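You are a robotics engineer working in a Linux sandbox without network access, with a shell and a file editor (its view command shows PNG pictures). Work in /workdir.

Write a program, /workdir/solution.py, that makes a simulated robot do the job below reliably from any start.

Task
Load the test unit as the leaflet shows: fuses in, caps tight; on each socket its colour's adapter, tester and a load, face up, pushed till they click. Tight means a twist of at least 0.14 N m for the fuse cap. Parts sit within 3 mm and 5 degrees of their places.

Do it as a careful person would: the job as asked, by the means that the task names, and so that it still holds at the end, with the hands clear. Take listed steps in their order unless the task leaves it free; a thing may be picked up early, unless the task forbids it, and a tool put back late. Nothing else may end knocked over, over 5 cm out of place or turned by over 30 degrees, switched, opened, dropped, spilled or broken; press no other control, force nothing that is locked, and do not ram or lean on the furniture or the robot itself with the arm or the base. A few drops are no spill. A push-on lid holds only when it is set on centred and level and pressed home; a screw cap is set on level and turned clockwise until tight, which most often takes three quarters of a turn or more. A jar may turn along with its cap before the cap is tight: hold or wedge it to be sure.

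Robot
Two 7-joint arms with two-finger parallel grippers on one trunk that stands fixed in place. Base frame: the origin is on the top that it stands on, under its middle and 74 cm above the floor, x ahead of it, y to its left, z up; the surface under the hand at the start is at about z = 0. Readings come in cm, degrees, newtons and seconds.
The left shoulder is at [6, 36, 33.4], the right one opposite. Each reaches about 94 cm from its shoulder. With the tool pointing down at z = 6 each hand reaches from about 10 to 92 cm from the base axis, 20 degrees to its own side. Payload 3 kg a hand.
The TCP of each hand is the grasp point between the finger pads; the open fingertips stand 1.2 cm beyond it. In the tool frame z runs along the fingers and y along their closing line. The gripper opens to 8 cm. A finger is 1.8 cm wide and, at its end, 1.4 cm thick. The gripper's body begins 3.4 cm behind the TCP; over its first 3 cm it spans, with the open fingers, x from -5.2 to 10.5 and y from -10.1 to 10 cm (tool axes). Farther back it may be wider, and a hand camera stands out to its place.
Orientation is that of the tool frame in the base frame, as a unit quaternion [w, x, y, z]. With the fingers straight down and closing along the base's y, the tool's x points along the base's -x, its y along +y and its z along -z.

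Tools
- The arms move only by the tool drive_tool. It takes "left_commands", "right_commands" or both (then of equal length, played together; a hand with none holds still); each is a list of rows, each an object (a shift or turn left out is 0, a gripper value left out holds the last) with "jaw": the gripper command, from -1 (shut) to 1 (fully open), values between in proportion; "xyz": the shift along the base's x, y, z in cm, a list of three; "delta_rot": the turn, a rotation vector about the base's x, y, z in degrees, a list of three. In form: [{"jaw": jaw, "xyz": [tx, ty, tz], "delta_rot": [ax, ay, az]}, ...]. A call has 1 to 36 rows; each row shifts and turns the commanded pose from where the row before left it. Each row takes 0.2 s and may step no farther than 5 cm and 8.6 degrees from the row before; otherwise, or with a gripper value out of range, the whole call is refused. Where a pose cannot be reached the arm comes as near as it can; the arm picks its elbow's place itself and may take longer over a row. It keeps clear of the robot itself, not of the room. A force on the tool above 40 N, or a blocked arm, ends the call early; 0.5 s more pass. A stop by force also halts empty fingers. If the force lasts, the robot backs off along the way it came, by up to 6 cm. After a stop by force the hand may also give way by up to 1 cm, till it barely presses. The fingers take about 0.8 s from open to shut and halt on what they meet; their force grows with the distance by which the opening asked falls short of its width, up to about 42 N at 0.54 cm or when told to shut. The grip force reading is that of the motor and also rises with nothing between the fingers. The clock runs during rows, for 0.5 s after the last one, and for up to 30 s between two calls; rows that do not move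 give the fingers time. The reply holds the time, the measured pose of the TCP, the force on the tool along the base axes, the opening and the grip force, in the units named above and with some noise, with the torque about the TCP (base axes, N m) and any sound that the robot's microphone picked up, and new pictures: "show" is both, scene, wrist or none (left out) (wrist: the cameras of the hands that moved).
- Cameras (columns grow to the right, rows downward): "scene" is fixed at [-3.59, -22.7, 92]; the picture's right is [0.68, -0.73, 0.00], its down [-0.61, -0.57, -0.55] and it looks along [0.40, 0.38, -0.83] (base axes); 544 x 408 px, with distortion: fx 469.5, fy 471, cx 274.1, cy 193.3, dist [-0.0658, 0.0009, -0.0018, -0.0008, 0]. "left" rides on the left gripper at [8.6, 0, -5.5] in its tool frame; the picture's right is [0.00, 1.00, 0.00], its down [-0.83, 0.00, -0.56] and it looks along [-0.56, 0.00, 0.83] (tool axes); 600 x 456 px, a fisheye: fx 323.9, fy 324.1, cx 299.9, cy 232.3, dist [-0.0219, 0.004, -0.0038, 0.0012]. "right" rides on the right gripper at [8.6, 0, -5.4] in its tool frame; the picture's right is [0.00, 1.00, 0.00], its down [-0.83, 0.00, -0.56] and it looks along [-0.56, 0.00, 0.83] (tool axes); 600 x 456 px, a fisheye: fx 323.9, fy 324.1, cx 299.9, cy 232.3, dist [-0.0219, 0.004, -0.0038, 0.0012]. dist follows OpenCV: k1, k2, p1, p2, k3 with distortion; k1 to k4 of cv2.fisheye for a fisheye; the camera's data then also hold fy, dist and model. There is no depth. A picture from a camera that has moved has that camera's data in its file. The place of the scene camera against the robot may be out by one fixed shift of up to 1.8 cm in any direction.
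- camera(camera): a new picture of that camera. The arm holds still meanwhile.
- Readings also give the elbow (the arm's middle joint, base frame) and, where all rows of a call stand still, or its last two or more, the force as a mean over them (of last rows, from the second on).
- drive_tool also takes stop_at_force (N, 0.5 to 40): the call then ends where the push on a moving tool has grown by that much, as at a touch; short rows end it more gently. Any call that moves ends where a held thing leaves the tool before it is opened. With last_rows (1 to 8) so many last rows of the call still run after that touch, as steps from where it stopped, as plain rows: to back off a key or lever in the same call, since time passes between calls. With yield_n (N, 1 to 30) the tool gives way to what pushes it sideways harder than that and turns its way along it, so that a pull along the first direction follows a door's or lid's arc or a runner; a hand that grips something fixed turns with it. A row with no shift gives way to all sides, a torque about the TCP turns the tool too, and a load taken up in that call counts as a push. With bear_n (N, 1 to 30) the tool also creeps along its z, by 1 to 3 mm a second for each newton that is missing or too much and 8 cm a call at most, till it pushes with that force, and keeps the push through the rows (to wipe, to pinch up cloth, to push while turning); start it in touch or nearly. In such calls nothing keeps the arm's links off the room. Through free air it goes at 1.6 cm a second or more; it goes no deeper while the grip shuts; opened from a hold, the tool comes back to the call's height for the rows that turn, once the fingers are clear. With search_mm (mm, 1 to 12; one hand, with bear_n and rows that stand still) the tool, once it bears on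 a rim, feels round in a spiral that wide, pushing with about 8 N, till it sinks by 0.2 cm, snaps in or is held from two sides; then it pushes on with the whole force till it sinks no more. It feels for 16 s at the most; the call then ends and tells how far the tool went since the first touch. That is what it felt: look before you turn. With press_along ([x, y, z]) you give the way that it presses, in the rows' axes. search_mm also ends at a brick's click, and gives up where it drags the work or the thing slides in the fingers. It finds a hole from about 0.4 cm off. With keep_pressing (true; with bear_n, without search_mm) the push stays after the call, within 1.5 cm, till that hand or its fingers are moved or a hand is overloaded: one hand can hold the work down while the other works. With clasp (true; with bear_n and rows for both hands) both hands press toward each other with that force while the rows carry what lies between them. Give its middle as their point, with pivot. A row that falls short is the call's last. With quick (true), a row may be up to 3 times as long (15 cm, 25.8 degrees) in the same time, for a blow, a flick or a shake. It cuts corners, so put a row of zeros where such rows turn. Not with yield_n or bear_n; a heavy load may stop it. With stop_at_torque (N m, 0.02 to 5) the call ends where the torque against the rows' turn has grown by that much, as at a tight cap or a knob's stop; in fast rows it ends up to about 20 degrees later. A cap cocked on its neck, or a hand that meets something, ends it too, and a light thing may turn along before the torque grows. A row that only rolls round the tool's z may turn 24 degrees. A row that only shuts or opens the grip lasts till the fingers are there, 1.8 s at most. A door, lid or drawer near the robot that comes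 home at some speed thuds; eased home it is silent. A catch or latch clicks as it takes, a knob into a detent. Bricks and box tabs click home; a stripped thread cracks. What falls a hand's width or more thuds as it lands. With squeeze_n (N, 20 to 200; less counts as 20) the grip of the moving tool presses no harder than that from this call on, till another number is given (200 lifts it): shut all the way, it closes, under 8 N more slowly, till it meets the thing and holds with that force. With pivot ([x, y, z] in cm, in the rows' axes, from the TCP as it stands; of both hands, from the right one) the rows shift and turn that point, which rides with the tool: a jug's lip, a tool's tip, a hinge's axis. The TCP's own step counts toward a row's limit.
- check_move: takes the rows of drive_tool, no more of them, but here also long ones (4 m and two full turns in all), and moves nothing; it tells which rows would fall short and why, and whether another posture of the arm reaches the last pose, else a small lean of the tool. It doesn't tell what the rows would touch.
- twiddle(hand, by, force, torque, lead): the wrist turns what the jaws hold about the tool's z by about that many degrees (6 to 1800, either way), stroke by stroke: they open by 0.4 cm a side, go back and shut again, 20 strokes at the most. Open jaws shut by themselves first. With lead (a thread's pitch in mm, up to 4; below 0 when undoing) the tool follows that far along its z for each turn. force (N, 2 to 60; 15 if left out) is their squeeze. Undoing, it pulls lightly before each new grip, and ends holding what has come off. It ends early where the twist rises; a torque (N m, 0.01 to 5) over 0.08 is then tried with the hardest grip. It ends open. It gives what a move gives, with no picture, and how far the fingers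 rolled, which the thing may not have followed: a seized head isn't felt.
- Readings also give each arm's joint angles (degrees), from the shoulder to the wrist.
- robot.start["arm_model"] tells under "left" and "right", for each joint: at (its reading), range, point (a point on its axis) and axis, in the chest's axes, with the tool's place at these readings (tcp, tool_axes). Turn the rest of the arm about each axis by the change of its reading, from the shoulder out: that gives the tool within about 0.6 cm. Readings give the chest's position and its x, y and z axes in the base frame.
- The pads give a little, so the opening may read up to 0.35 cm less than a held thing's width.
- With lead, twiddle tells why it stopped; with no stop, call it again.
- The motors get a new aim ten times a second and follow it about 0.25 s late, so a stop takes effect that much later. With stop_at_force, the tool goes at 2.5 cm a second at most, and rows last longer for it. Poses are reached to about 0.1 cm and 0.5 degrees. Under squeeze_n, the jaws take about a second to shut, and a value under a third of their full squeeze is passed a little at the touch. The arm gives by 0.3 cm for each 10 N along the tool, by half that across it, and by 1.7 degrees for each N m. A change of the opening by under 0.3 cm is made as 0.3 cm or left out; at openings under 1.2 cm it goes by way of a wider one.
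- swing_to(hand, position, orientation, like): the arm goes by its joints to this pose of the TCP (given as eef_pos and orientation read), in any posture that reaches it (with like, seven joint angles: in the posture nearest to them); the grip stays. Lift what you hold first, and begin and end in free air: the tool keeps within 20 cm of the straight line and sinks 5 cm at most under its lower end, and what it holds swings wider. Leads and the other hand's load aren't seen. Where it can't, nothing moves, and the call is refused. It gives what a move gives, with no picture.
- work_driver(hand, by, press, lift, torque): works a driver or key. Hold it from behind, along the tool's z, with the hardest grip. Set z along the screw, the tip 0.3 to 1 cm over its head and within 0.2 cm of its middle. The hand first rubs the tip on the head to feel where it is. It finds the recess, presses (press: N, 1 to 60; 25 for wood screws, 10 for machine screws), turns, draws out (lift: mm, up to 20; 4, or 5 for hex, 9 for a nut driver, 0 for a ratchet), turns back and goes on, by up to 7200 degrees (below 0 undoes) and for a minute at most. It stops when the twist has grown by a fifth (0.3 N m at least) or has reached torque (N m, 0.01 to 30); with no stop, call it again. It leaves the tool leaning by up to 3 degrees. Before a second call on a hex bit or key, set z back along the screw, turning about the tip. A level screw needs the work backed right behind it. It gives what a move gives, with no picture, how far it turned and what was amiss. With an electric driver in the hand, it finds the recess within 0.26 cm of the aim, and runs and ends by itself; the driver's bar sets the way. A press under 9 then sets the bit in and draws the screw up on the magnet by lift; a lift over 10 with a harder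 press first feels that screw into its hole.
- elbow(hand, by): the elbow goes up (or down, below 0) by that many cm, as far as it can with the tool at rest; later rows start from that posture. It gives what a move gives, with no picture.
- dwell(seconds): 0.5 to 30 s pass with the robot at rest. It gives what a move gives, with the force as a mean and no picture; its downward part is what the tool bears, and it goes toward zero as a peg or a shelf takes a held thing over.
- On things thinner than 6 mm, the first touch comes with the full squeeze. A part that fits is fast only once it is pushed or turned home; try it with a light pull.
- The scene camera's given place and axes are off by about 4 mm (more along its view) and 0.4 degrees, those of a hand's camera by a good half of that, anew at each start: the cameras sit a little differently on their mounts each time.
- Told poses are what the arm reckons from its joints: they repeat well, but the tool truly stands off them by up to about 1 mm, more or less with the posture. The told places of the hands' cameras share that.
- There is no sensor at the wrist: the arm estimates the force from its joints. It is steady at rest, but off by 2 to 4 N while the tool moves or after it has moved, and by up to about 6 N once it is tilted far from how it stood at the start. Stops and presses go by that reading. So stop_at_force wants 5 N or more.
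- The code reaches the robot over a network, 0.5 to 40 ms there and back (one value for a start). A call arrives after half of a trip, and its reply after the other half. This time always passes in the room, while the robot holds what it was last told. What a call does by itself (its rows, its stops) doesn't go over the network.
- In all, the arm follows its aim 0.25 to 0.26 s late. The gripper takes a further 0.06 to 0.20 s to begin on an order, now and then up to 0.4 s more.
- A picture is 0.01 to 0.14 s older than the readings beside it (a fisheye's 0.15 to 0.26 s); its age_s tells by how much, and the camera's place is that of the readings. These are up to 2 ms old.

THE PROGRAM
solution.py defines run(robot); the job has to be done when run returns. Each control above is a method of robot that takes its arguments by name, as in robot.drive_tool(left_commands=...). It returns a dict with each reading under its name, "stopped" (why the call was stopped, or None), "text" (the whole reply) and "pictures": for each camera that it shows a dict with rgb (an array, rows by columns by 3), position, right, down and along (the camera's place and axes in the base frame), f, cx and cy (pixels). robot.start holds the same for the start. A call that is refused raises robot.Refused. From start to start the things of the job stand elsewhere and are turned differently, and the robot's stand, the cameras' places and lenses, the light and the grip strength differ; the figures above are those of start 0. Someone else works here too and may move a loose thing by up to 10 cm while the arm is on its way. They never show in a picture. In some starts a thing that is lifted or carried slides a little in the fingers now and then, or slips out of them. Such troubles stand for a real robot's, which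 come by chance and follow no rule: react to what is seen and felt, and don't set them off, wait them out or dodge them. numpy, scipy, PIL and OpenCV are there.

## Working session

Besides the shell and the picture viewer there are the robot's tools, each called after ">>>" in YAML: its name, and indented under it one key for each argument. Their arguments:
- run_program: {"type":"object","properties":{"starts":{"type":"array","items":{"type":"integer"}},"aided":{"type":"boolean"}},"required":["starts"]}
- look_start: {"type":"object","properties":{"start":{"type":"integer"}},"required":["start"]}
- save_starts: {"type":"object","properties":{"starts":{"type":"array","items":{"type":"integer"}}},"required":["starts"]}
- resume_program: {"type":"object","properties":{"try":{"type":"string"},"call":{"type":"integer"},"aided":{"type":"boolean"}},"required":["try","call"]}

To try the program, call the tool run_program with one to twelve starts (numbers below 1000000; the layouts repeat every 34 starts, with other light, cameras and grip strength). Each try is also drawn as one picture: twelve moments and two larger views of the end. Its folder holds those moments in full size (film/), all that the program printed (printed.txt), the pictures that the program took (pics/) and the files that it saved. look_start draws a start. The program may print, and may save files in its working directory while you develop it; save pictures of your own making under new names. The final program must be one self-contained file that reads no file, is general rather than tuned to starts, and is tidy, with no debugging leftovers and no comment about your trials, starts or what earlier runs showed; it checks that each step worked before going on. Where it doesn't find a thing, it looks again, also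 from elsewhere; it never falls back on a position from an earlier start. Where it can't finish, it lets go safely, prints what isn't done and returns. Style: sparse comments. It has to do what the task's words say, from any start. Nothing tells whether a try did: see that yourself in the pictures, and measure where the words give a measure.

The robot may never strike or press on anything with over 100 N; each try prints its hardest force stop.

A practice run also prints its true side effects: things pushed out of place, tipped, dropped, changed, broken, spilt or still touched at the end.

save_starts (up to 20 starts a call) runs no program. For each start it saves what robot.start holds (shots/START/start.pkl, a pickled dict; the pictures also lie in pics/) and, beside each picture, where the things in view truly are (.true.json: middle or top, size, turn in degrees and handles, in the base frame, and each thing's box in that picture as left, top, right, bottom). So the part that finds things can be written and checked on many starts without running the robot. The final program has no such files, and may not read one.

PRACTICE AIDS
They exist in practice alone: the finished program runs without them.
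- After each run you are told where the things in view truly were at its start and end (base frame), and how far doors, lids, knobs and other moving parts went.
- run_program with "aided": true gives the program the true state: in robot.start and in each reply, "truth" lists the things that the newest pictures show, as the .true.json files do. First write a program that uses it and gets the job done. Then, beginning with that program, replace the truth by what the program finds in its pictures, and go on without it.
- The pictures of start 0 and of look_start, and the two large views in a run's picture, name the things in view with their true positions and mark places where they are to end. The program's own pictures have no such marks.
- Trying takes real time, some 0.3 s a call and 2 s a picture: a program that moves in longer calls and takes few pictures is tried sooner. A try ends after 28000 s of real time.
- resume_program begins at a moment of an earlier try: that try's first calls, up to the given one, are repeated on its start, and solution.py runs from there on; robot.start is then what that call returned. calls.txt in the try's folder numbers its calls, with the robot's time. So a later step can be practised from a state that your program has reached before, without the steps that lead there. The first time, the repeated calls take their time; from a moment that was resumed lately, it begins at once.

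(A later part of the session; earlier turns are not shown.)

```bash
cd /workdir && ls && wc -l src/*.py && cat mk.py && cat src/a_head.py src/b_view.py
```

```text
__pycache__
a.txt
b.txt
ba.pkl
ba.py
base.py
base2.py
built.py
cal.pkl
det
devtail.py
dist.py
e1.py
e2.py
e3.py
e4.py
e5.py
e6.py
e7.py
ed.py
fa.npy
fb.npy
fitunit.py
full.py
ik2.py
kin.py
kin2.py
ld.py
lg.py
lst.py
m2.py
meas.py
mk.py
p1.py
p2.py
p3.py
pics
runs
shots
solution.py
src
src_v1
src_v2
src_v3
src_v4
start0
t1.py
t10.py
t11.py
t12.py
t13.py
t14.py
t15.py
t16.py
t17.py
t18.py
t19.py
t2.py
t20.py
t21.py
t22.py
t23.py
t24.py
t25.py
t26.py
t27.py
t28.py
t29.py
t3.py
t30.py
t31.py
t32.py
t33.py
t34.py
t35.py
t36.py
t37.py
t38.py
t39.py
t4.py
t40.py
t41.py
t42.py
t43.py
t44.py
t45.py
t46.py
t47.py
t48.py
t49.py
t5.py
t50.py
t51.py
t52.py
t53.py
t54.py
t55.py
t56.py
t57.py
t58.py
t59.py
t6.py
t60.py
t61.py
t6c.py
t7.py
t8.py
t9.py
tools.py
unitfit.pkl
v
vis.py
   93 src/a_head.py
  134 src/b_view.py
  161 src/c_shape.py
  211 src/d_parts.py
  114 src/e_room.py
  138 src/m_arm.py
  198 src/n_plan.py
  560 src/p_job.py
 1609 total
import sys,glob
src=''.join(open(f).read() for f in sorted(glob.glob('/workdir/src/*.py')))
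if sys.argv[1]=='final': out=''.join(l for l in src.splitlines(True) if '#DBG' not in l).rstrip()+'\n'
else: out=src+open('/workdir/devtail.py').read()+'\n'+open('/workdir/'+sys.argv[1]).read()
open('/workdir/solution.py','w').write(out); compile(out,'solution.py','exec'); print(len(out.split('\n')),'lines')
"""Loads the adapter test unit: fuses, caps, adapters, testers and loads, in that order.

Lengths are in cm and angles in degrees. A tool pose is (x, y, z, yaw, pitch, bank). With all angles
0 the fingers point down and close along y; pitch leans the wrist away from the hand's camera, bank to the side.
"""
import collections
import copy
import functools
import itertools
import math

import cv2
import numpy as np
from scipy import ndimage
from scipy.spatial.transform import Rotation, Slerp

COLOURS = ("red", "yellow", "green", "blue")
HUES = {"red": (357, 14), "yellow": (48, 13), "green": (135, 35), "blue": (222, 20), "gold": (41, 12)}
DOWN = np.diag([-1.0, 1.0, -1.0])
CAMERA_IN_TOOL = np.array([8.6, 0.0, -5.45])
WRIST = 21.0

# The unit's frame lies on the table, under the middle of the row of socket faces; x points into it.
CHANNEL_Y = (11.25, 3.75, -3.75, -11.25)
PORT_Z = 3.18
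HOLDER_X = 4.7
HOLDER_Z = 6.48


class Failed(Exception):
    pass


def turn(axis, degrees):
    c, s = math.cos(math.radians(degrees)), math.sin(math.radians(degrees))
    return np.array({"x": [[1, 0, 0], [0, c, -s], [0, s, c]], "y": [[c, 0, s], [0, 1, 0], [-s, 0, c]],
                     "z": [[c, -s, 0], [s, c, 0], [0, 0, 1]]}[axis])


def wrap(degrees, period=360):
    return (degrees + period / 2) % period - period / 2


def ramp(value, low, high):
    return np.clip((value - low) / (high - low), 0, 1)


def unit_vector(v):
    return v / (np.linalg.norm(v, axis=-1, keepdims=True) + 1e-12)


def grid(*axes):
    return np.stack(np.meshgrid(*axes, indexing="ij"), -1)


class Frame:
    """A rigid pose; calling it maps local points to the parent's axes."""

    def __init__(self, origin=(0, 0, 0), axes=np.eye(3)):
        self.origin, self.axes = np.array(origin, float), np.array(axes, float)

    @staticmethod
    def flat(x, y, z=0.0, yaw=0.0):
        return Frame((x, y, z), turn("z", yaw))

    @staticmethod
    def tool(pose):
        return Frame(pose[:3], turn("z", pose[3]) @ turn("y", pose[4]) @ turn("x", pose[5]) @ DOWN)

    def __call__(self, points):
        return np.asarray(points) @ self.axes.T + self.origin

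    def __matmul__(self, other):
        return Frame(self(other.origin), self.axes @ other.axes)

    def inverse(self):
        return Frame(-self.origin @ self.axes, self.axes.T)

    def local(self, points):
        return (np.asarray(points) - self.origin) @ self.axes

    def nudged(self, step):
        return self @ Frame(step[:3], Rotation.from_rotvec(step[3:6], degrees=True).as_matrix())

    @property
    def yaw(self):
        return np.degrees(np.arctan2(self.axes[1, 0], self.axes[0, 0]))

    @property
    def tilt(self):
        return np.degrees(np.arccos(np.clip(self.axes[2, 2], -1, 1)))


class View:
    """A picture, white-balanced, with its camera and a mask of the pixels that the hand leaves free."""

    def __init__(self, picture, opening=8.0, mount=Frame()):
        self.told = Frame(picture["position"], np.transpose([picture[k] for k in ("right", "down", "along")]))
        self.camera = self.told @ mount
        self.focal = np.array([picture["f"], picture["fy"]])
        self.centre = np.array([picture["cx"], picture["cy"]])
        self.dist = picture["dist"]
        self.fisheye = picture["model"] == "fisheye"
        rgb = picture["rgb"].astype(np.float32)
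        self.free = self.hand_mask(rgb.shape[:2], opening)
        table = self.pixel(grid(np.arange(8, 62), np.arange(-70, 70), [0])[:, :, 0])
        table = self.sample(rgb, table)[self.sees(table)]
        table = table[(np.ptp(table, axis=1) < 0.3 * table.max(1)) & (table.min(1) > 40)]
        if len(table) > 50:
            rgb *= 140 / np.median(table.mean(1)) / np.median(table / table.mean(1, keepdims=True), 0)
        self.rgb = cv2.GaussianBlur(rgb, (0, 0), 0.6)
        self.maps = {}

    def pixel(self, points, camera=None):
        return self.lens((camera or self.camera).local(points))

    def lens(self, points):
        k, xy, depth = self.dist, points[..., :2], points[..., 2]
        radius = np.sqrt(xy[..., 0] ** 2 + xy[..., 1] ** 2) + 1e-9
        if self.fisheye:
            a = np.arctan2(radius, depth)
            scale = a * (1 + a * a * (k[0] + a * a * (k[1] + a * a * (k[2] + a * a * k[3])))) / radius
        else:
            a = np.minimum(radius / np.maximum(depth, 1e-3), 1.5)
            scale = a * (1 + a * a * (k[0] + a * a * k[1])) / radius
        return xy * scale[..., None] * self.focal + self.centre

    def hand_mask(self, shape, opening):
        """2 where the hand leaves the view free, 1 at the fingers and 0 elsewhere."""
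        free = np.full(shape, 2, np.uint8)
        if self.fisheye:
            camera = Frame(CAMERA_IN_TOOL, turn("y", -34.25) @ turn("z", 90))
            for low, high in hand_boxes(opening)[:4]:
                box = grid(*[np.linspace(a - 0.1, b + 0.1, 7) for a, b in zip(low, high)]).reshape(-1, 3)
                cv2.fillConvexPoly(free, cv2.convexHull(self.pixel(box, camera).astype(np.int32)), 1)
            edge = self.pixel(np.linspace((1.5, -14, -3.3), (1.5, 14, -3.3), 30), camera)
            cv2.fillPoly(free, [np.vstack([edge, [[900, 900], [-300, 900]]]).astype(np.int32)], 0)
            rows, columns = np.indices(shape)
            free[np.hypot(columns - self.centre[0], rows - self.centre[1]) > 335] = 0
        free[[0, 1, -2, -1]] = free[:, [0, 1, -2, -1]] = 0
        return free

    def sees(self, pixels, level=2):
        return self.sample(self.free, pixels) >= level

    def colour(self, name):
        """How much each pixel has the named colour, from 0 to 255."""
        if not self.maps:
            hue, saturation, value = cv2.split(cv2.cvtColor(self.rgb, cv2.COLOR_RGB2HSV))
            saturation *= value / (value + 8)
            maps = {key: ramp(saturation, 0.3, 0.5) * ramp(abs(wrap(hue - middle)), 1.5 * width, width)
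                    for key, (middle, width) in HUES.items()}
            maps["dark"] = ramp(value, 120, 45) * ramp(saturation, 0.5, 0.35)
            grey = cv2.GaussianBlur(self.rgb.mean(2), (0, 0), 1)
            around = np.min([cv2.dilate(grey, cv2.circle(np.zeros((2 * r + 1,) * 2, np.uint8), (r, r), r, 1))
                             for r in (7, 10, 13)], 0)
            maps["glint"] = ramp(grey / (around + 1), 1.0, 1.15) * ramp(saturation, 0.3, 0.2) * ramp(grey, 80, 120)
            around = np.float32(cv2.medianBlur(np.uint8(grey.clip(0, 255)), 27))
            maps["plain"] = ramp(value, 40, 60) * ramp(saturation, 0.35, 0.22)
            maps["speck"] = ramp(abs(grey - around) / (around + 20), 0.03, 0.15) * maps["plain"]
            maps["bare"] = ramp(saturation, 0.2, 0.12) * ramp(abs(value - 130), 60, 45) * (1 - maps["speck"])
            self.maps = {key: np.uint8(255 * image) for key, image in maps.items()}
        return self.maps[name]

    @staticmethod
    def sample(image, pixels):
        if not pixels.size:
            return np.zeros(pixels.shape[:-1] + image.shape[2:], image.dtype)
        flat = np.float32(pixels).reshape(-1, pixels.shape[-2], 2)
        return cv2.remap(image, flat, None, cv2.INTER_LINEAR).reshape(pixels.shape[:-1] + image.shape[2:])


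def hand_boxes(opening):
    """The hand as boxes (low and high corner) in tool axes: fingers, body, block and camera."""
    half, boxes = opening / 2, []
    for side in (-1, 1):
        for inner, outer, back, front, x in ((0, 1.4, -1.0, 1.2, 0.9), (0.8, 2.6, -3.4, -1.0, 1.1)):
            ys = sorted((side * (half + inner), side * (half + outer)))
            boxes.append(((-x, ys[0], back), (x, ys[1], front)))
    return boxes + [((-1.6, -10.1, -5.4), (1.6, 10.1, -3.4)), ((-2.6, -10.1, -10.4), (2.6, 10.1, -5.4)),
                    ((-5.2, -1.5, -9.0), (-2.6, 1.5, -4.8)), ((7.0, -1.5, -8.2), (11.0, 1.5, -4.1)),
                    ((2.6, -1.5, -9.4), (7.0, 1.5, -6.6))]


def plan_view(views, name, points):
    """The mean of a colour map over the views that see the given points; near views count more."""
    total, weights = 0, 1e-3
    for view in views:
        pixels = view.pixel(points)
        weight = np.float32(view.sees(pixels) * (900 / ((points - view.camera.origin) ** 2).sum(-1)) ** 1.5)
        total, weights = total + view.sample(view.colour(name), pixels) * weight, weights + weight
    return total / (255 * weights)


def stamp(boxes, yaw, cell):
    """A kernel that takes the weighted means over boxes (weight, x0, x1, y0, y1), turned by yaw."""
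    n = int(max(np.hypot(max(-x0, x1), max(-y0, y1)) for _, x0, x1, y0, y1 in boxes) / cell) + 1
    x, y = np.moveaxis(grid(*[np.arange(-n, n + 1) * cell] * 2) @ turn("z", yaw)[:2, :2], -1, 0)
    kernel = np.zeros(x.shape, np.float32)
    for weight, x0, x1, y0, y1 in boxes:
        inside = ramp(np.minimum.reduce([x - x0, x1 - x, y - y0, y1 - y]), -cell / 2, cell / 2)
        kernel += weight * inside / inside.sum()
    return kernel


# The colour patch on each socket and the label behind each holder: x from, x to, half width, height.
UNIT_MARKS = ((0.22, 1.66, 2.485, 5.32), (6.56, 7.94, 2.82, 5.82))


def find_unit(views):
    """A score up to 1 and the unit's rough frame, from its eight colour marks."""
    cell, best = 0.4, (0, None)
    xs, ys = np.arange(20, 75, cell), np.arange(-70, 70, cell)
    layers = [[plan_view(views, name, grid(xs, ys, [z])[:, :, 0]) for name in COLOURS] for *_, z in UNIT_MARKS]
    for yaw in range(-30, 31, 3):
        score = 0
        for maps, (x0, x1, half, _) in zip(layers, UNIT_MARKS):
            for layer, y in zip(maps, CHANNEL_Y):
                boxes = [(1, x0, x1, y - half, y + half), (-0.5, x1 + 0.6, x1 + 2.4, y - half, y + half),
                         (-0.5, x0 - 2.4, x0 - 0.6, y - half, y + half)]
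                score = score + ramp(cv2.filter2D(layer, -1, stamp(boxes, yaw, cell)), 0, 1) / 8
        i, j = np.unravel_index(score.argmax(), score.shape)
        if score[i, j] > best[0]:
            best = (score[i, j], Frame.flat(xs[i], ys[j], 0, yaw))
    return best
```

```bash
cd /workdir && cat src/c_shape.py src/d_parts.py
```

```text
# What is larger inside an outline than outside, as weights of red, green and blue; "any" has no sign.
SIGNALS = {"red": (1, -0.5, -0.5), "yellow": (0.5, 0.5, -1), "green": (-0.5, 1, -0.5), "blue": (-0.5, -0.5, 1),
           "gold": (0.7, 0.3, -1), "dark": (-0.33,) * 3, "pale": (0.33,) * 3, "any": (0.33,) * 3}


class Shape:
    """Points on a thing's edges. An edge shows when just one of the two faces beside it is turned to the camera."""

    def __init__(self):
        self.samples, self.signless = np.zeros((0, 6, 3)), np.zeros(0, bool)

    def edge(self, a, b, faces, inside, signal, at=None):
        a, b = np.array(a, float), np.array(b, float)
        count = max(1, round(np.linalg.norm(b - a) / 0.3))
        at = np.linspace(0, 1, count + 2)[1:-1] if at is None else at
        rows = [(a + t * (b - a), unit_vector(b - a), *faces, inside, SIGNALS[signal]) for t in at]
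        self.samples = np.concatenate([self.samples, rows])
        self.signless = np.r_[self.signless, [signal == "any"] * len(rows)]
        return self

    def mark(self, low, high, normal, signal, sign=1):
        """A flat rectangle on a face; with sign -1 the signal lies round it."""
        first, second = np.flatnonzero(np.equal(normal, 0))
        corners = np.array([low, low, high, high], float)
        corners[1, first], corners[3, first] = high[first], low[first]
        for a, b in zip(corners, np.roll(corners, -1, 0)):
            middle = (a + b) / 2
            self.edge(a, b, (normal, (0, 0, 0)), middle + sign * (corners.mean(0) - middle), signal)
        return self

    def prism(self, section, axis, low, high, signal, ends=("solid", "solid")):
        """A convex body along an axis. An end is solid, a border to another colour, or left out."""
        along, ring = np.eye(3)[axis], np.insert(section, axis, 0, 1)
        after = np.roll(ring, -1, 0)
        normals = unit_vector(np.cross(after - ring, along))
        normals *= np.sign((normals * ring).sum(1))[:, None]
        middle = along * (low + high) / 2
        for a, b, before, normal in zip(ring, after, np.roll(normals, 1, 0), normals):
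            self.edge(a + low * along, a + high * along, (before, normal), middle, signal)
            for end, place, sign in zip(ends, (low, high), (-1, 1)):
                if end:
                    face, inside = (sign * along, middle) if end == "solid" else ((0, 0, 0), (a + b) / 2 + middle)
                    self.edge(a + place * along, b + place * along, (normal, face), inside, signal)
        return self

    def turned(self, axes):
        shape = copy.copy(self)
        shape.samples = np.concatenate([self.samples[:, :5] @ axes.T, self.samples[:, 5:]], 1)
        return shape

    def match(self, view, frame, reach, level):
        """Looks across each edge that should show for the step in the picture that belongs to it."""
        points, tangents, first, second, inside, weights = np.moveaxis(self.samples, 1, 0)
        sight = frame.local((0, 0, 0)) - points
        pixels = view.lens(frame(points))
        shows = (((first * sight).sum(1) > 0) != ((second * sight).sum(1) > 0)) & view.sees(pixels, level)
        points, pixels, weights, signless = points[shows], pixels[shows], weights[shows], self.signless[shows]
        across = unit_vector(view.lens(frame(points + 0.01 * tangents[shows])) - pixels)[:, ::-1] * (1, -1)
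        across *= np.where(((view.lens(frame(inside[shows])) - pixels) * across).sum(1) < 0, -1, 1)[:, None]
        offsets = np.arange(-reach - 1.5, reach + 1.6, 0.5)
        line = view.sample(view.rgb, pixels[:, None] + offsets[:, None] * across[:, None])
        signal, light = (line * weights[:, None]).sum(2), line.mean(2)
        step = signal[:, 4:] - signal[:, :-4]
        step[signless] = abs(step[signless])
        before, peak, after, offsets = step[:, :-2], step[:, 1:-1], step[:, 2:], offsets[3:-3]
        contrast = peak / (light[:, 3:-3] + 25) * ((peak >= before) & (peak > after))
        best = np.arange(len(points)), (np.sqrt(contrast.clip(0)) / (1 + (offsets / reach) ** 2)).argmax(1)
        before, peak, after = before[best], peak[best], after[best]
        offset = offsets[best[1]] + 0.25 * (before - after) / np.minimum(before - 2 * peak + after, -1e-6)
        trust = ramp(contrast[best], 0.015, 0.06)
        return points, across, pixels + (offset * (trust > 0))[:, None] * across, trust


def fit(shape, views, place, spread, reaches=(6, 3, 2), level=2, start=None):
    """Fits a shape's edges to the views. place(step, view) is its frame in the camera's axes.

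    Returns the step, which is expected to lie within the spread, and the share of edges that were found.
    """
    step, spread = np.zeros(len(spread)) if start is None else np.array(start, float), np.array(spread, float)
    for reach in reaches:
        found = [shape.match(view, place(step, view), reach, level) for view in views]
        trust = np.concatenate([match[3] for match in found])
        if len(trust) < 12:
            return step, 0.0

        def misses(step):
            return np.concatenate([((view.lens(place(step, view)(points)) - target) * across).sum(1)
                                   for view, (points, across, target, _) in zip(views, found)])

        miss = misses(step)
        slopes = np.transpose([(misses(step + 1e-3 * d) - miss) * 1e3 for d in np.diag(spread)])
        change = np.zeros(len(step))
        for _ in range(5):
            weighted = slopes.T * trust / (1 + ((miss + slopes @ change) / (0.3 * reach)) ** 2) / 2
            change = -np.linalg.solve(weighted @ slopes + np.eye(len(step)), weighted @ miss + step / spread)
        step = step + change * spread
    return step, float(np.mean(trust * ramp(abs(miss + slopes @ change), 1.6, 0.8)))


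def rounded(half_width, half_height, radius):
    angles = np.radians(np.arange(4)[:, None] * 90 + np.linspace(0, 90, 4 if radius else 1)).ravel()
    middles = np.repeat([(1, 1), (-1, 1), (-1, -1), (1, -1)], len(angles) // 4, 0)
    return middles * (half_width - radius, half_height - radius) + radius * np.c_[np.cos(angles), np.sin(angles)]


def circle(radius):
    angles = np.radians(np.arange(0, 360, 15))
    return radius * np.c_[np.cos(angles), np.sin(angles)]


def unit_shape(channels=range(4)):
    shape = Shape()
    for channel, (x0, x1, half, z) in itertools.product(channels, UNIT_MARKS):
        y = CHANNEL_Y[channel]
        shape.mark((x0, y - half, z), (x1, y + half, z), (0, 0, 1), COLOURS[channel])
    return shape


def pad_shape():
    shape = Shape()
    for side in (-1, 1):
        inner, outer = 4.1 * side, 4.97 * side
        corners = [(-1.07, inner, -0.43), (-1.07, outer, -0.43), (0.9, outer, -0.43), (0.9, outer, 0.98),
                   (0.9, inner, 0.98)]
        for a, b in zip(corners, corners[1:]):
            shape.edge(a, b, ((1, 0, 0), (0, 0, 0)), (0.9, inner, -0.2), "dark", np.linspace(0.2, 0.8, 6))
    return shape


def calibrate(views, unit):
    """The unit's frame, the error of the camera's mount and the support for both.

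    The open finger pads tell where the camera sits; the unit, seen from several sides, tells how it is turned.
    """
    def pads(step, view):
        return view.told.nudged(step).inverse() @ view.tool

    def camera(step, view):
        return view.tool.nudged([0, 0, 0, *step[4:]]) @ pads(seat, view).inverse()

    def marks(step, view):
        return camera(step, view).inverse() @ unit.nudged([*step[:3], 0, 0, step[3]])

    shape, spread = pad_shape(), (0.25, 0.25, 0.35, 0.2, 0.2, 0.2)
    tries = [fit(shape, views[::3], pads, spread, (10, 6, 4), 1, np.r_[offset * (0.4, 0.4, 0.7), 0, 0, 0])
             for offset in grid(*[(-1, 0, 1)] * 3).reshape(-1, 3)]
    seat, sure = fit(shape, views, pads, spread, (4, 3), 1, max(tries, key=lambda found: found[1])[0])
    step, support = fit(unit_shape(), views, marks, (1, 1, 0.03, 2, 0.2, 0.2, 0.03), (14, 8, 4, 3, 2))
    mount = views[0].told.inverse() @ camera(step, views[0])
    return Frame.flat(*unit(step[:3])[:2], 0, unit.yaw + step[3]), mount, min(sure, support)


def fit_flat(shape, views, frame, spread=(0.5, 0.5, 0.1, 10), reaches=(6, 3, 2), level=2):
    """Fits a thing that stands level, by x, y, z and yaw."""
    def moved(step):
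        return frame.nudged([*step[:3], 0, 0, step[3]])

    step, support = fit(shape, views, lambda step, view: view.camera.inverse() @ moved(step), spread, reaches, level)
    return moved(step), support


# Plugs lie along x with the origin in the front face; fuses and caps stand along z on their origin.
# size: the body as low and high corner. nose: the plug's length. grip: the TCP in the part's axes.
Kind = collections.namedtuple("Kind", "size nose grip")
KINDS = {
    "fuse": Kind(((-0.5, -0.5, 0), (0.5, 0.5, 3.8)), 0, (0, 0, 3.4)),
    "cap": Kind(((-1.4, -1.4, 0), (1.4, 1.4, 2.8)), 0, (0, 0, 2.4)),
    "adapter": Kind(((-5.0, -2.2, -1.4), (0, 2.2, 1.4)), 1.6, (-3.3, 0, 0.5)),
    "tester": Kind(((-5.5, -1.2, -0.8), (0, 1.2, 0.8)), 1.2, (-3.5, 0, 0.6)),
    "load": Kind(((-4.0, -1.4, -1.0), (0, 1.4, 1.0)), 1.2, (-2.4, 0, 0.5)),
}
ROLLS = {"fuse": (0, -90), "cap": (0,), "adapter": (0, 90, 180), "tester": (0, 90, 180), "load": (0, 90, 180)}
PLAIN = {"adapter": 0.0095, "tester": 0.013, "load": 0.027}  # the most detail that a plug's back shows


@functools.cache
def part_shape(kind, colour, lying):
    shape, rear = Shape(), (-1, 0, 0)
    if kind == "fuse" and lying:
        shape.prism(circle(0.48), 2, 0.92, 2.88, "pale", ("border", "border"))
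        shape.prism(circle(0.48), 2, 0, 0.92, "any", ("solid", None))
        return shape.prism(circle(0.48), 2, 2.88, 3.8, "any", (None, "solid"))
    if kind == "fuse":
        return shape.prism(circle(0.48), 2, 0, 3.75, "any")
    if kind == "cap":
        return shape.prism(circle(1.41), 2, 0, 2.7, "dark")
    if kind == "adapter":
        section = rounded(2.155, 1.385, 0.42)
        shape.prism(section, 0, -3.73, 0, colour, ("border", "solid"))
        shape.prism(section, 0, -4.93, -3.73, "any", ("solid", None))
        return shape.mark((-4.93, -0.64, -0.16), (-4.93, 0.64, 0.25), rear, "dark")
    if kind == "tester":
        shape.prism(rounded(1.166, 0.765, 0.16), 0, -5.5, 0, colour)
        shape.mark((-4.34, -0.83, 0.765), (-0.96, 0.83, 0.765), (0, 0, 1), colour, -1)
        return shape.mark((-5.5, -0.63, -0.18), (-5.5, 0.63, 0.23), rear, colour, -1)
    return shape.prism(rounded(1.384, 0.975, 0), 0, -4.07, 0, "gold")


def lying_size(kind, roll):
    return tuple((x, z, y) if roll % 180 else (x, y, z) for x, y, z in KINDS[kind].size)


def skin(low, high, spacing):
    points = grid(*[np.linspace(a, b, int((b - a) / spacing) + 2) for a, b in zip(low, high)]).reshape(-1, 3)
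    return points[((points == low) | (points == high)).any(1)]


def box_distance(points, frame, low, high, radius=0.0):
    """The signed distance to a box whose upright edges are rounded."""
    x, y, z = (abs(frame.local(points) - np.add(low, high) / 2) - np.subtract(high, low) / 2 + (radius, radius, 0)).T
    side = np.hypot(x.clip(0), y.clip(0)) + np.maximum(x, y).clip(None, 0) - radius
    return np.hypot(side.clip(0), z.clip(0)) + np.maximum(side, z).clip(None, 0)


class Part:
    """A part in a level frame. One that has tumbled is rolled about that frame's x axis."""

    def __init__(self, kind, colour, frame, roll=0):
        self.kind, self.colour, self.frame, self.roll, self.score = kind, colour, frame, roll, 0.0
        _, self.nose, self.grip = KINDS[kind]

    @property
    def upright(self):
        """Whether it stands on its round end, so that its yaw doesn't matter."""
        return not (self.nose or self.roll)

    @property
    def size(self):
        return lying_size(self.kind, self.roll)

    @property
    def shape(self):
        return part_shape(self.kind, self.colour, self.roll != 0).turned(turn("x", self.roll))

    @property
    def centre(self):
        return np.mean(self.size, 0)

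    @property
    def middle(self):
        return self.frame(self.centre)

    @property
    def points(self):
        """Points on its surface, in its own axes."""
        return skin(self.size[0], np.add(self.size[1], (self.nose, 0, 0)), 0.8)

    def distance(self, points):
        if not self.nose:
            return box_distance(points, self.frame, *self.size, self.size[1][0])
        half = self.size[1][1] / 2
        return np.minimum(box_distance(points, self.frame, *self.size),
                          box_distance(points, self.frame, (0, -half, -0.3), (self.nose, half, 0.3)))

    def settled(self, yaw):
        """Puts the part on the table or on a sheet that lies there; an upright one gets the given yaw."""
        x, y, z = self.frame.origin
        floor = -self.size[0][2]
        self.frame = Frame.flat(x, y, np.clip(z, floor, floor + 0.2), yaw if self.upright else self.frame.yaw)
        return self

    def __str__(self):
        return f"{self.colour or ''} {self.kind}".strip()


def block(length, width, gap, weight):
    """A stamp for a filled rectangle with nothing round it."""
    x, y = length / 2, width / 2
    rim = [(-x, x, y + gap, y + gap + 0.7), (-x, x, -y - gap - 0.7, -y - gap),
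           (x + gap, x + gap + 0.7, -y, y), (-x - gap - 0.7, -x - gap, -y, y)]
    return [(1, 0.2 - x, x - 0.2, 0.2 - y, y - 0.2)] + [(-weight / 4, *box) for box in rim]


def blobs(views, kind, colour, roll, xs, ys, cell):
    """Per place on the table, how much it looks like the middle of a part, and at which yaw."""
    def layer(name, *heights):
        return np.min([plan_view(views, name, grid(xs, ys, [z])[:, :, 0]) for z in heights], 0)

    _, width, height = np.ptp(lying_size(kind, roll), axis=0)
    if kind == "fuse" and roll:
        image, boxes = layer("speck", 0.6), block(0.9, 3.8, 0.5, 0.9)
    elif kind == "fuse":
        image, boxes = layer("speck", 0.5, 1.2, 2.6, 3.4) + layer("glint", 3.8), block(0.9, 0.9, 0.5, 0.9)
    elif kind == "cap":
        image, boxes = layer("dark", 0.6, 2.6), block(2.3, 2.3, 0.35, 0.9)
    elif kind == "adapter":
        image, boxes = layer(colour, height + 0.1), block(3.7, width - 0.1, 0.4, 1.6)
    elif kind == "tester":
        display = [] if roll else [(-0.6, -1.25, 1.25, -0.5, 0.5)]
        image, boxes = layer(colour, height), block(5.7, width + 0.2, 0.4, 1.2) + display
    else:
        image, boxes = layer("gold", height - 0.4), block(4.0, width, 0.4, 1.6)
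    scores = np.array([cv2.filter2D(image, -1, stamp(boxes, yaw, cell))
                       for yaw in range(0, 180 if KINDS[kind].nose or roll else 1, 10)])
    return scores.max(0), 10 * scores.argmax(0)


def shows_plug(views, part):
    """How well the tip of a USB plug shows in front of a part."""
    half, top = (0.22, 0.6) if part.roll % 180 else (0.6, 0.22)
    tip, corners = Shape(), [(0.5, -half, top), (1.2, -half, top), (1.2, half, top), (0.5, half, top)]
    for a, b in zip(corners, corners[1:]):
        tip.edge(a, b, ((0, 0, 1), (0, 0, 0)), (0.8, 0, top), "any", (0.2, 0.4, 0.6, 0.8))
    return fit_flat(tip, views, part.frame, (0.1, 0.05, 0.05, 1), (2, 2))[1]


def shows_face(views, part, roll):
    """Above 0 if print, display or fins show where this roll puts a plug's face, below 0 if it is plain there."""
    frame, (_, half, top) = part.frame @ Frame(axes=turn("x", roll)), KINDS[part.kind].size[1]
    face = frame(grid(np.arange(-2.8, -0.6, 0.05), np.arange(0.6 - half, half - 0.6, 0.05), [top])[:, :, 0])
    total, weights = 0, 1e-6
    for view in views:
        pixels, sight = view.pixel(face), frame.local(view.camera.origin) - (-2, 0, top)
        image = view.sample(view.rgb, pixels)
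        detail = (cv2.GaussianBlur(image, (0, 0), 1) - cv2.GaussianBlur(image, (0, 0), 3)) / (image.max(2).mean() + 40)
        weight = view.sees(pixels).all() * (max(0, unit_vector(sight)[2] - 0.25) * 100 / (sight @ sight)) ** 2
        total, weights = total + weight * math.log(detail.std() / PLAIN[part.kind] + 1e-3), weights + weight
    return total / weights


def likelier_roll(views, part):
    """Of the two rolls that give a plug the same outline, the one that its face speaks for."""
    return max((part.roll, wrap(part.roll + 180)), key=lambda roll: shows_face(views, part, roll))


def shows_rod(views, frame):
    """How much a rod looks like a fuse: pale, warmer in tone than what lies beside it, and standing free."""
    marks = []
    for view in views:
        side = unit_vector(np.cross(view.camera.origin - frame.origin, frame.axes[:, 2]))
        axis = frame(np.outer(np.linspace(0.5, 3.5, 7), (0, 0, 1)))
        pixels = view.pixel(axis[:, None] + np.outer((-1.1, -0.85, -0.2, 0.2, 0.85, 1.1), side))
        left, rod, right = view.sample(view.rgb, pixels).reshape(7, 3, 2, 3).mean(2).transpose(1, 0, 2)
        warmth = [(strip[:, 0] - strip[:, 2]) / (strip.mean(1) + 20) for strip in (left, rod, right)]
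        warm = ramp(warmth[1] - np.maximum(warmth[0], warmth[2]), 0, 0.04)
        alone = ramp(abs(left - right).mean(1) / (rod.mean(1) + 20), 0.25, 0.05)
        pale = view.sample(view.colour("plain"), pixels)[:, 2:4].mean(1) / 255
        marks += list(((warm + alone) / 2 + (pale - 1))[view.sees(pixels).all(1)])
    return np.mean(marks or [0])


def find_parts(views, kind, colour, roll, low, high):
    """The parts of a kind that lie between two corners of the table with this roll, likeliest first."""
    cell, size = 0.25, lying_size(kind, roll)
    xs, ys = (np.arange(a, b, cell) for a, b in zip(low, high))
    strength, yaws = blobs(views, kind, colour, roll, xs, ys, cell)
    peaks = np.argwhere((strength == ndimage.maximum_filter(strength, 7)) & (strength > 0.08))
    peaks = sorted(peaks, key=lambda peak: -strength[tuple(peak)])[:{"fuse": 80, "cap": 40, "load": 8}.get(kind, 3)]
    found = []
    for i, j in peaks:
        place = np.array([xs[i], ys[j], -size[0][2]])
        near = [view for view in views if view.sees(view.pixel(place[None]))[0]]
        near = sorted(near, key=lambda view: np.linalg.norm(view.camera.origin - place))[:5]
        tries = []
        for flip in range(0, 360, {"adapter": 90, "tester": 180, "load": 180}.get(kind, 360)) if near else ():
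            middle = (-1.85, 0, 0) if kind == "adapter" else np.mean(size, 0) * (1, 1, 0)
            part = Part(kind, colour, Frame.flat(*place, yaws[i, j] + flip) @ Frame(middle).inverse(), roll)
            part.frame, score = fit_flat(part.shape, near, part.frame, (0.5, 0.5, 0.1, 8),
                                         (14, 9, 5, 3, 2) if kind == "cap" else (7, 4, 3, 2))
            if kind == "fuse":
                rod = part.frame @ Frame(axes=turn("x", roll))
                score = 0.6 * score + 0.4 * shows_rod(near, rod) + 0.1 * plan_view(near, "glint", rod([[0, 0, 3.8]]))[0]
            part.score = score * ramp(strength[i, j], -0.1, 0.2)
            tries.append((score + (shows_plug(near, part) if kind in ("tester", "load") else 0), part))
        found += [max(tries, key=lambda one: one[0])[1]] if tries else []
    parts = []
    for part in sorted(found, key=lambda part: -part.score):
        if all(np.linalg.norm(part.middle - other.middle) > 1.8 * size[1][1] for other in parts):
            parts.append(part)
    return parts
```

```bash
cd /workdir && cat src/e_room.py src/m_arm.py
```

```text
def height_map(views, xs, ys):
    """How high things stand on the table: at a thing's own height, its edges fall together in all views."""
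    def sights(z):
        points = np.float32(grid(xs, ys, [z])[:, :, 0])
        for view in views:
            pixels, near = view.pixel(points), 1100 / ((points - view.camera.origin) ** 2).sum(-1)
            yield pixels, np.float32(cv2.erode(np.uint8(view.sees(pixels)), np.ones((3, 3))) * np.minimum(1, near ** 2))

    levels, layers = np.arange(0, 13, 0.6), []
    best = [np.zeros(view.free.shape, np.float32) for view in views]
    for z in levels:
        seen, total, alone = list(sights(z)), 0, 0
        for view, (pixels, weight) in zip(views, seen):
            image = np.log(cv2.GaussianBlur(view.sample(view.rgb, pixels), (0, 0), 0.7) + 25)
            slope = np.dstack([cv2.Sobel(image, -1, 1, 0), cv2.Sobel(image, -1, 0, 1)])
            slope *= (weight / np.sqrt((slope ** 2).sum(2) + 1))[..., None]
            total, alone = total + slope, alone + (slope ** 2).sum(2)
        pairs = sum(weight for _, weight in seen) ** 2 - sum(weight ** 2 for _, weight in seen)
        layers.append(cv2.GaussianBlur(((total ** 2).sum(2) - alone) / (pairs + 0.3), (0, 0), 1))
        for image, (pixels, weight) in zip(best, seen):
            some = (weight > 0) & (layers[-1] > 0.1)
            np.maximum.at(image, tuple(np.int32(pixels[some] + 0.5).T[::-1]), layers[-1][some])
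    best, height = [cv2.dilate(image, np.ones((3, 3))) for image in best], np.zeros(layers[0].shape)
    for z, layer in zip(levels, layers):
        seen = list(sights(z))
        rival = sum(weight * View.sample(image, pixels) for image, (pixels, weight) in zip(best, seen))
        height[layer > np.maximum(0.35, 0.9 * rival / (sum(weight for _, weight in seen) + 1e-3))] = z
    return height


@functools.cache
def hand_points(opening):
    finger = skin((-0.9, 0, -3.4), (0.9, 1.4, 1.2), 0.4)
    finger[:, 1] += opening / 2 + 0.58 * (-0.6 - finger[:, 2]).clip(0)
    body = [skin(low, high, 0.8 if high[2] > -5 else 1.7) for low, high in hand_boxes(opening)[4:]]
    wrist = [np.insert(circle(4.8), 2, z, 1) for z in np.arange(-26, -10, 2)]
    return np.vstack([finger, finger * (1, -1, 1), *body, *wrist])


def risk(gaps):
    return np.sum(12 * np.exp(-gaps.clip(0) / 0.12) + 2 * np.exp(-gaps / 0.5) + 0.3 * np.exp(-gaps / 2))


class Room:
    """What the hand has to keep clear of: the parts, and a distance field of all that stays where it is."""
    CELL = np.array([0.35, 0.35, 0.7])

    def __init__(self, unit, arms):
        self.unit, self.loose, self.fitted = unit, [], {}
        self.low = unit.origin + (-48, -54, 0)
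        self.xs, self.ys, self.zs = map(np.arange, self.low, unit.origin + (26, 54, 37), self.CELL)
        self.table = grid(self.xs, self.ys, [0]).reshape(-1, 3)
        slope = unit @ Frame((6.5, 0, 0), turn("y", 31))
        boxes = [(unit, (0, -13.95, 0), (2, 13.95, 5.35)), (unit, (2, -15.5, 0), (8.4, 15.5, 5.85)),  # the unit
                 (unit, (9, -22.3, 0), (30, 22.3, 5.8)), (slope, (0, -21.7, 6.5), (30, 21.7, 37)),  # its leaflet
                 (slope, (0.9, -90, 0), (30, -38.7, 37)), (slope, (0.5, 43.7, 0), (30, 90, 37)),  # the stands beside it
                 (Frame(), (-6.5, -6.5, 0), (6.5, 6.5, 4), 6.5), (Frame(), (-4, -4, 0), (4, 4, 90), 4)]  # the post
        boxes += [(Frame.flat(*arm.shoulder[:2]), (-7.3, -7.3, 0), (7.3, 7.3, 40), 7.3) for arm in arms]
        self.fixed = np.array([np.float32(np.min([box_distance(self.table + (0, 0, z), *box) for box in boxes], 0))
                               for z in self.zs]).T.reshape(len(self.xs), len(self.ys), -1)
        self.field, self.bare = self.fixed.copy(), None

    @property
    def parts(self):
        return self.loose + list(self.fitted.values())

    def map_clutter(self, views):
        """Maps what stands on the table besides the known things, and how far the table is bare."""
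        height = height_map(views, self.xs, self.ys)
        bare = plan_view(views, "bare", self.table.reshape(*height.shape, 3)) > 0.6
        known = self.fixed[:, :, 3] < 2.5
        for part in self.parts:
            known |= part.distance(self.table + (0, 0, part.middle[2])).reshape(bare.shape) < 1.2
        self.bare = ndimage.distance_transform_edt(ndimage.binary_closing(bare | known, iterations=2), self.CELL[0])
        height[bare | known | (height < 1)] = 0
        for top, least in ((8, 150), (3.3, 40)):  # small, tall patches are mismatches
            patches = ndimage.label(height > top)[0]
            height[(patches > 0) & (np.bincount(patches.ravel())[patches] < least)] = 0
        height = ndimage.rank_filter(height, -5, 3)
        self.field[:] = self.fixed
        for top in np.unique(height)[1:]:
            beside = ndimage.distance_transform_edt(height < top, self.CELL[0]) - 0.5 - ramp(top, 3.3, 5)
            for level, z in enumerate(self.zs):
                distance = np.hypot(beside.clip(0), z - top - 0.2) if z > top + 0.2 else beside
                self.field[:, :, level] = np.minimum(self.field[:, :, level], distance)

    def has_place_for(self, part):
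        """Whether a part that seems to be there would stand free of the unit and the other parts."""
        middle = part.middle[None]
        gap = ndimage.map_coordinates(self.fixed, self.cells(middle), order=1, mode="nearest")[0]
        gaps = [other.distance(middle * (1, 1, 0) + (0, 0, other.middle[2]))[0] for other in self.parts]
        x, y, _ = self.unit.local(part.middle)
        at_sockets = part.kind == "fuse" and abs(x) < 1.7 and abs(y) < 15
        return (gap > 0 or at_sockets) and min(gaps, default=1) > 0.3

    def cells(self, points):
        return ((points - self.low) / self.CELL).T

    def clearance(self, points):
        return ndimage.map_coordinates(self.field, self.cells(points), order=1, mode="nearest")

    def is_clear(self, pose):
        return self.clearance(Frame.tool(pose)(hand_points(8.0))).min() > 1

    def gaps(self, points, parts):
        """The least distance of the points to the things that stay, and to each part that is near."""
        gaps, points = [self.clearance(points).min() - 0.1], points[points[:, 2] < 11]
        for part in parts if len(points) else ():
            near = abs(points - part.middle).max(1) < 6
            if near.any():
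                gaps.append(part.distance(points[near]).min())
        return np.array(gaps)


class Arm:
    """One arm. Rows are steps from the commanded pose, so that pose is kept here as `aim`."""

    def __init__(self, robot, side):
        self.robot, self.side, self.reply = robot, side, robot.start
        model = robot.start["arm_model"][side]
        self.shoulder = np.add(model["point"][0], robot.start["chest position"])
        low, high = model["range"][6]
        self.sense = np.sign(model["axis"][0][2])
        self.mid_roll, self.half_roll = -self.sense * (low + high) / 2, (high - low) / 2
        self.aim, self.mount, self.clicks = self.frame, Frame(), 0

    def read(self, name):
        return self.reply[f"{self.side}_{name}"]

    @property
    def frame(self):
        w, x, y, z = self.read("orientation")
        return Frame(self.read("eef_pos"), Rotation.from_quat([x, y, z, w]).as_matrix())

    @property
    def pose(self):
        return np.r_[self.aim.origin, Rotation.from_matrix(self.aim.axes @ DOWN).as_euler("ZYX", degrees=True)]

    def look(self):
        picture = self.robot.camera(camera=self.side)["pictures"][self.side]
        view = View(picture, self.read("grip_width"), self.mount)
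        view.tool = self.frame
        return view

    def polar(self, pose):
        """The pose with the wrist's radius and bearing from the shoulder for x and y, and the wrist's roll for yaw."""
        x, y, _ = Frame.tool(pose)((0, 0, -WRIST)) - self.shoulder
        bearing = math.degrees(math.atan2(y, x))
        return math.hypot(x, y), bearing, pose[2], wrap(pose[3] - bearing - self.mid_roll) + self.mid_roll, *pose[4:]

    def reaches(self, pose):
        """A quick estimate, from how far the forearm's end is from the shoulder and from the other arm."""
        tool = Frame.tool(pose)
        span = tool((0, 0, -WRIST)) - self.shoulder
        along, roll = span @ tool.axes[:, 2], pose[3] - math.degrees(math.atan2(span[1], span[0]))
        distance = math.hypot(along, math.sqrt(max(0, span @ span - along ** 2)) - 8.8)
        apart = math.hypot(span[0], span[1] + 2 * self.shoulder[1])
        return 21.3 < distance < 70 and apart > 21 and abs(wrap(roll - self.mid_roll)) < self.half_roll - 10

    def foot_gap(self, pose):
        """How much farther the camera and the fingers are from the arm's own foot than they have to be."""
        points = Frame.tool(pose)([CAMERA_IN_TOOL, (0, 4.3, 0), (0, -4.3, 0)])
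        least = np.r_[11.3, 11.9 - 1.6 * (3.2 - points[1:, 2]).clip(0)]
        foot = self.shoulder[:2] + (0.4, -0.7 * np.sign(self.shoulder[1]))
        return (np.linalg.norm(points[:, :2] - foot, axis=1) - least).min()

    def arc(self, start, goal):
        """Poses that take the wrist round the shoulder, which keeps it out of the arm's dead zone."""
        poses = []
        for radius, bearing, z, roll, *lean in np.linspace(self.polar(start), self.polar(goal), 25)[1:]:
            wrist = Frame.tool((*self.shoulder + radius * turn("z", bearing)[:, 0], bearing + roll, *lean))
            poses.append(np.array([*wrist((0, 0, WRIST))[:2], z, bearing + roll, *lean]))
        return poses

    def rows(self, poses, step=4.8, spin=8.4):
        """Evenly filled rows along the polyline through the poses."""
        frames = [self.aim] + [Frame.tool(pose) for pose in poses]
        places = np.array([f.origin for f in frames])
        turns = Rotation.from_matrix([f.axes for f in frames])
        cost = np.maximum(np.linalg.norm(np.diff(places, axis=0), axis=1) / step,
                          np.degrees((turns[1:] * turns[:-1].inv()).magnitude()) / spin)
        clock = np.r_[0, np.cumsum(np.where(cost > 1.2, np.ceil(cost), cost + 1e-6))]
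        ticks = np.linspace(0, clock[-1], int(np.ceil(clock[-1] - 1e-3)) + 1 + (clock[-1] <= 1e-3))
        places = np.transpose([np.interp(ticks, clock, c) for c in places.T])
        turns = Slerp(clock, turns)(ticks)
        steps = zip(np.diff(places, axis=0), (turns[1:] * turns[:-1].inv()).as_rotvec(degrees=True))
        return [{"xyz": shift.tolist(), "delta_rot": angles.tolist()} for shift, angles in steps]

    def can_follow(self, poses):
        rows = self.rows(poses, 15, 25)
        reply = self.robot.check_move(**{f"{self.side}_commands": rows[:36]})
        return "every row is in reach" in reply["text"]

    def send(self, rows, **options):
        """Plays the rows and returns why they ended early, or None."""
        for first in range(0, len(rows), 36):
            start, chunk = self.aim, rows[first:first + 36]
            self.reply = self.robot.drive_tool(**{f"{self.side}_commands": chunk}, **options)
            self.clicks += "snap" in str(self.reply.get("heard"))
            for row in chunk:
                spin = Rotation.from_rotvec(row.get("delta_rot", (0, 0, 0)), degrees=True).as_matrix()
                self.aim = Frame(self.aim.origin + row.get("xyz", 0), spin @ self.aim.axes)
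            stopped = self.reply["stopped"] or ("out of reach" if "out of reach" in self.reply["text"] else None)
            if stopped and "stop_at_force" in options and "now the measured" not in stopped:
                way = unit_vector(self.aim.origin - start.origin)
                self.aim = Frame(start.origin + way * ((self.frame.origin - start.origin) @ way), start.axes)
            elif stopped or "bear_n" in options:
                self.aim = self.frame
            if stopped:
                return stopped
        return None

    def move(self, *poses, step=4.8, spin=8.4, opening=None, rest=0, **options):
        if spin > 8.4 and np.linalg.norm(self.aim.axes[:, 2] - Frame.tool(poses[-1]).axes[:, 2]) > 1e-4:
            spin = 8.4  # only a pure roll may be faster
        rows = self.rows(poses, step, spin) + [{}] * rest
        if opening is not None:
            rows[0]["jaw"] = opening / 4 - 1
        stopped = self.send(rows, **options)
        if rest and not stopped:  # at rest in free air, the reading shows how far the aim has drifted
            drift = self.aim.inverse() @ self.frame
            self.aim = self.aim.nudged(0.7 * np.r_[drift.origin, Rotation.from_matrix(drift.axes).as_rotvec(True)])
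        return stopped

    def unwind(self):
        """Rows let the joints twist against each other; this brings them back to the plain posture."""
        joints = self.read("joint angles")
        if abs(joints[2]) < 28:
            return None
        _, bearing, _, roll, pitch, _ = self.polar(self.pose)
        x, y, z, w = Rotation.from_matrix(self.aim.axes).as_quat().tolist()
        wrist = (0, joints[5], -self.sense * roll) if abs(pitch) < 30 else joints[4:]
        like = np.array([self.sense * bearing, joints[1], 0, joints[3], *wrist])
        try:
            self.reply = self.robot.swing_to(hand=self.side, position=self.aim.origin.tolist(),
                                             orientation=[w, x, y, z], like=like.tolist())
        except self.robot.Refused:
            return None
        if self.reply["stopped"]:
            self.aim = self.frame
        return self.reply["stopped"]

    def stand_by(self, bearing=None, pitch=0):
        """Draws the hand up and in; with a bearing, it then swings that far out to its own side."""
        radius, now, *_ = self.polar(self.pose)
        way = [np.r_[self.shoulder[:2] + min(radius, 42) * turn("z", now)[:2, 0], 35, 0, 0, 0]]
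        if bearing is not None:
            place = self.shoulder[:2] + 36 * turn("z", bearing * np.sign(self.shoulder[1]))[:2, 0]
            way += self.arc(way[0], np.r_[place, 38, 0, pitch, 0])
        self.move(*way, rest=1)
```

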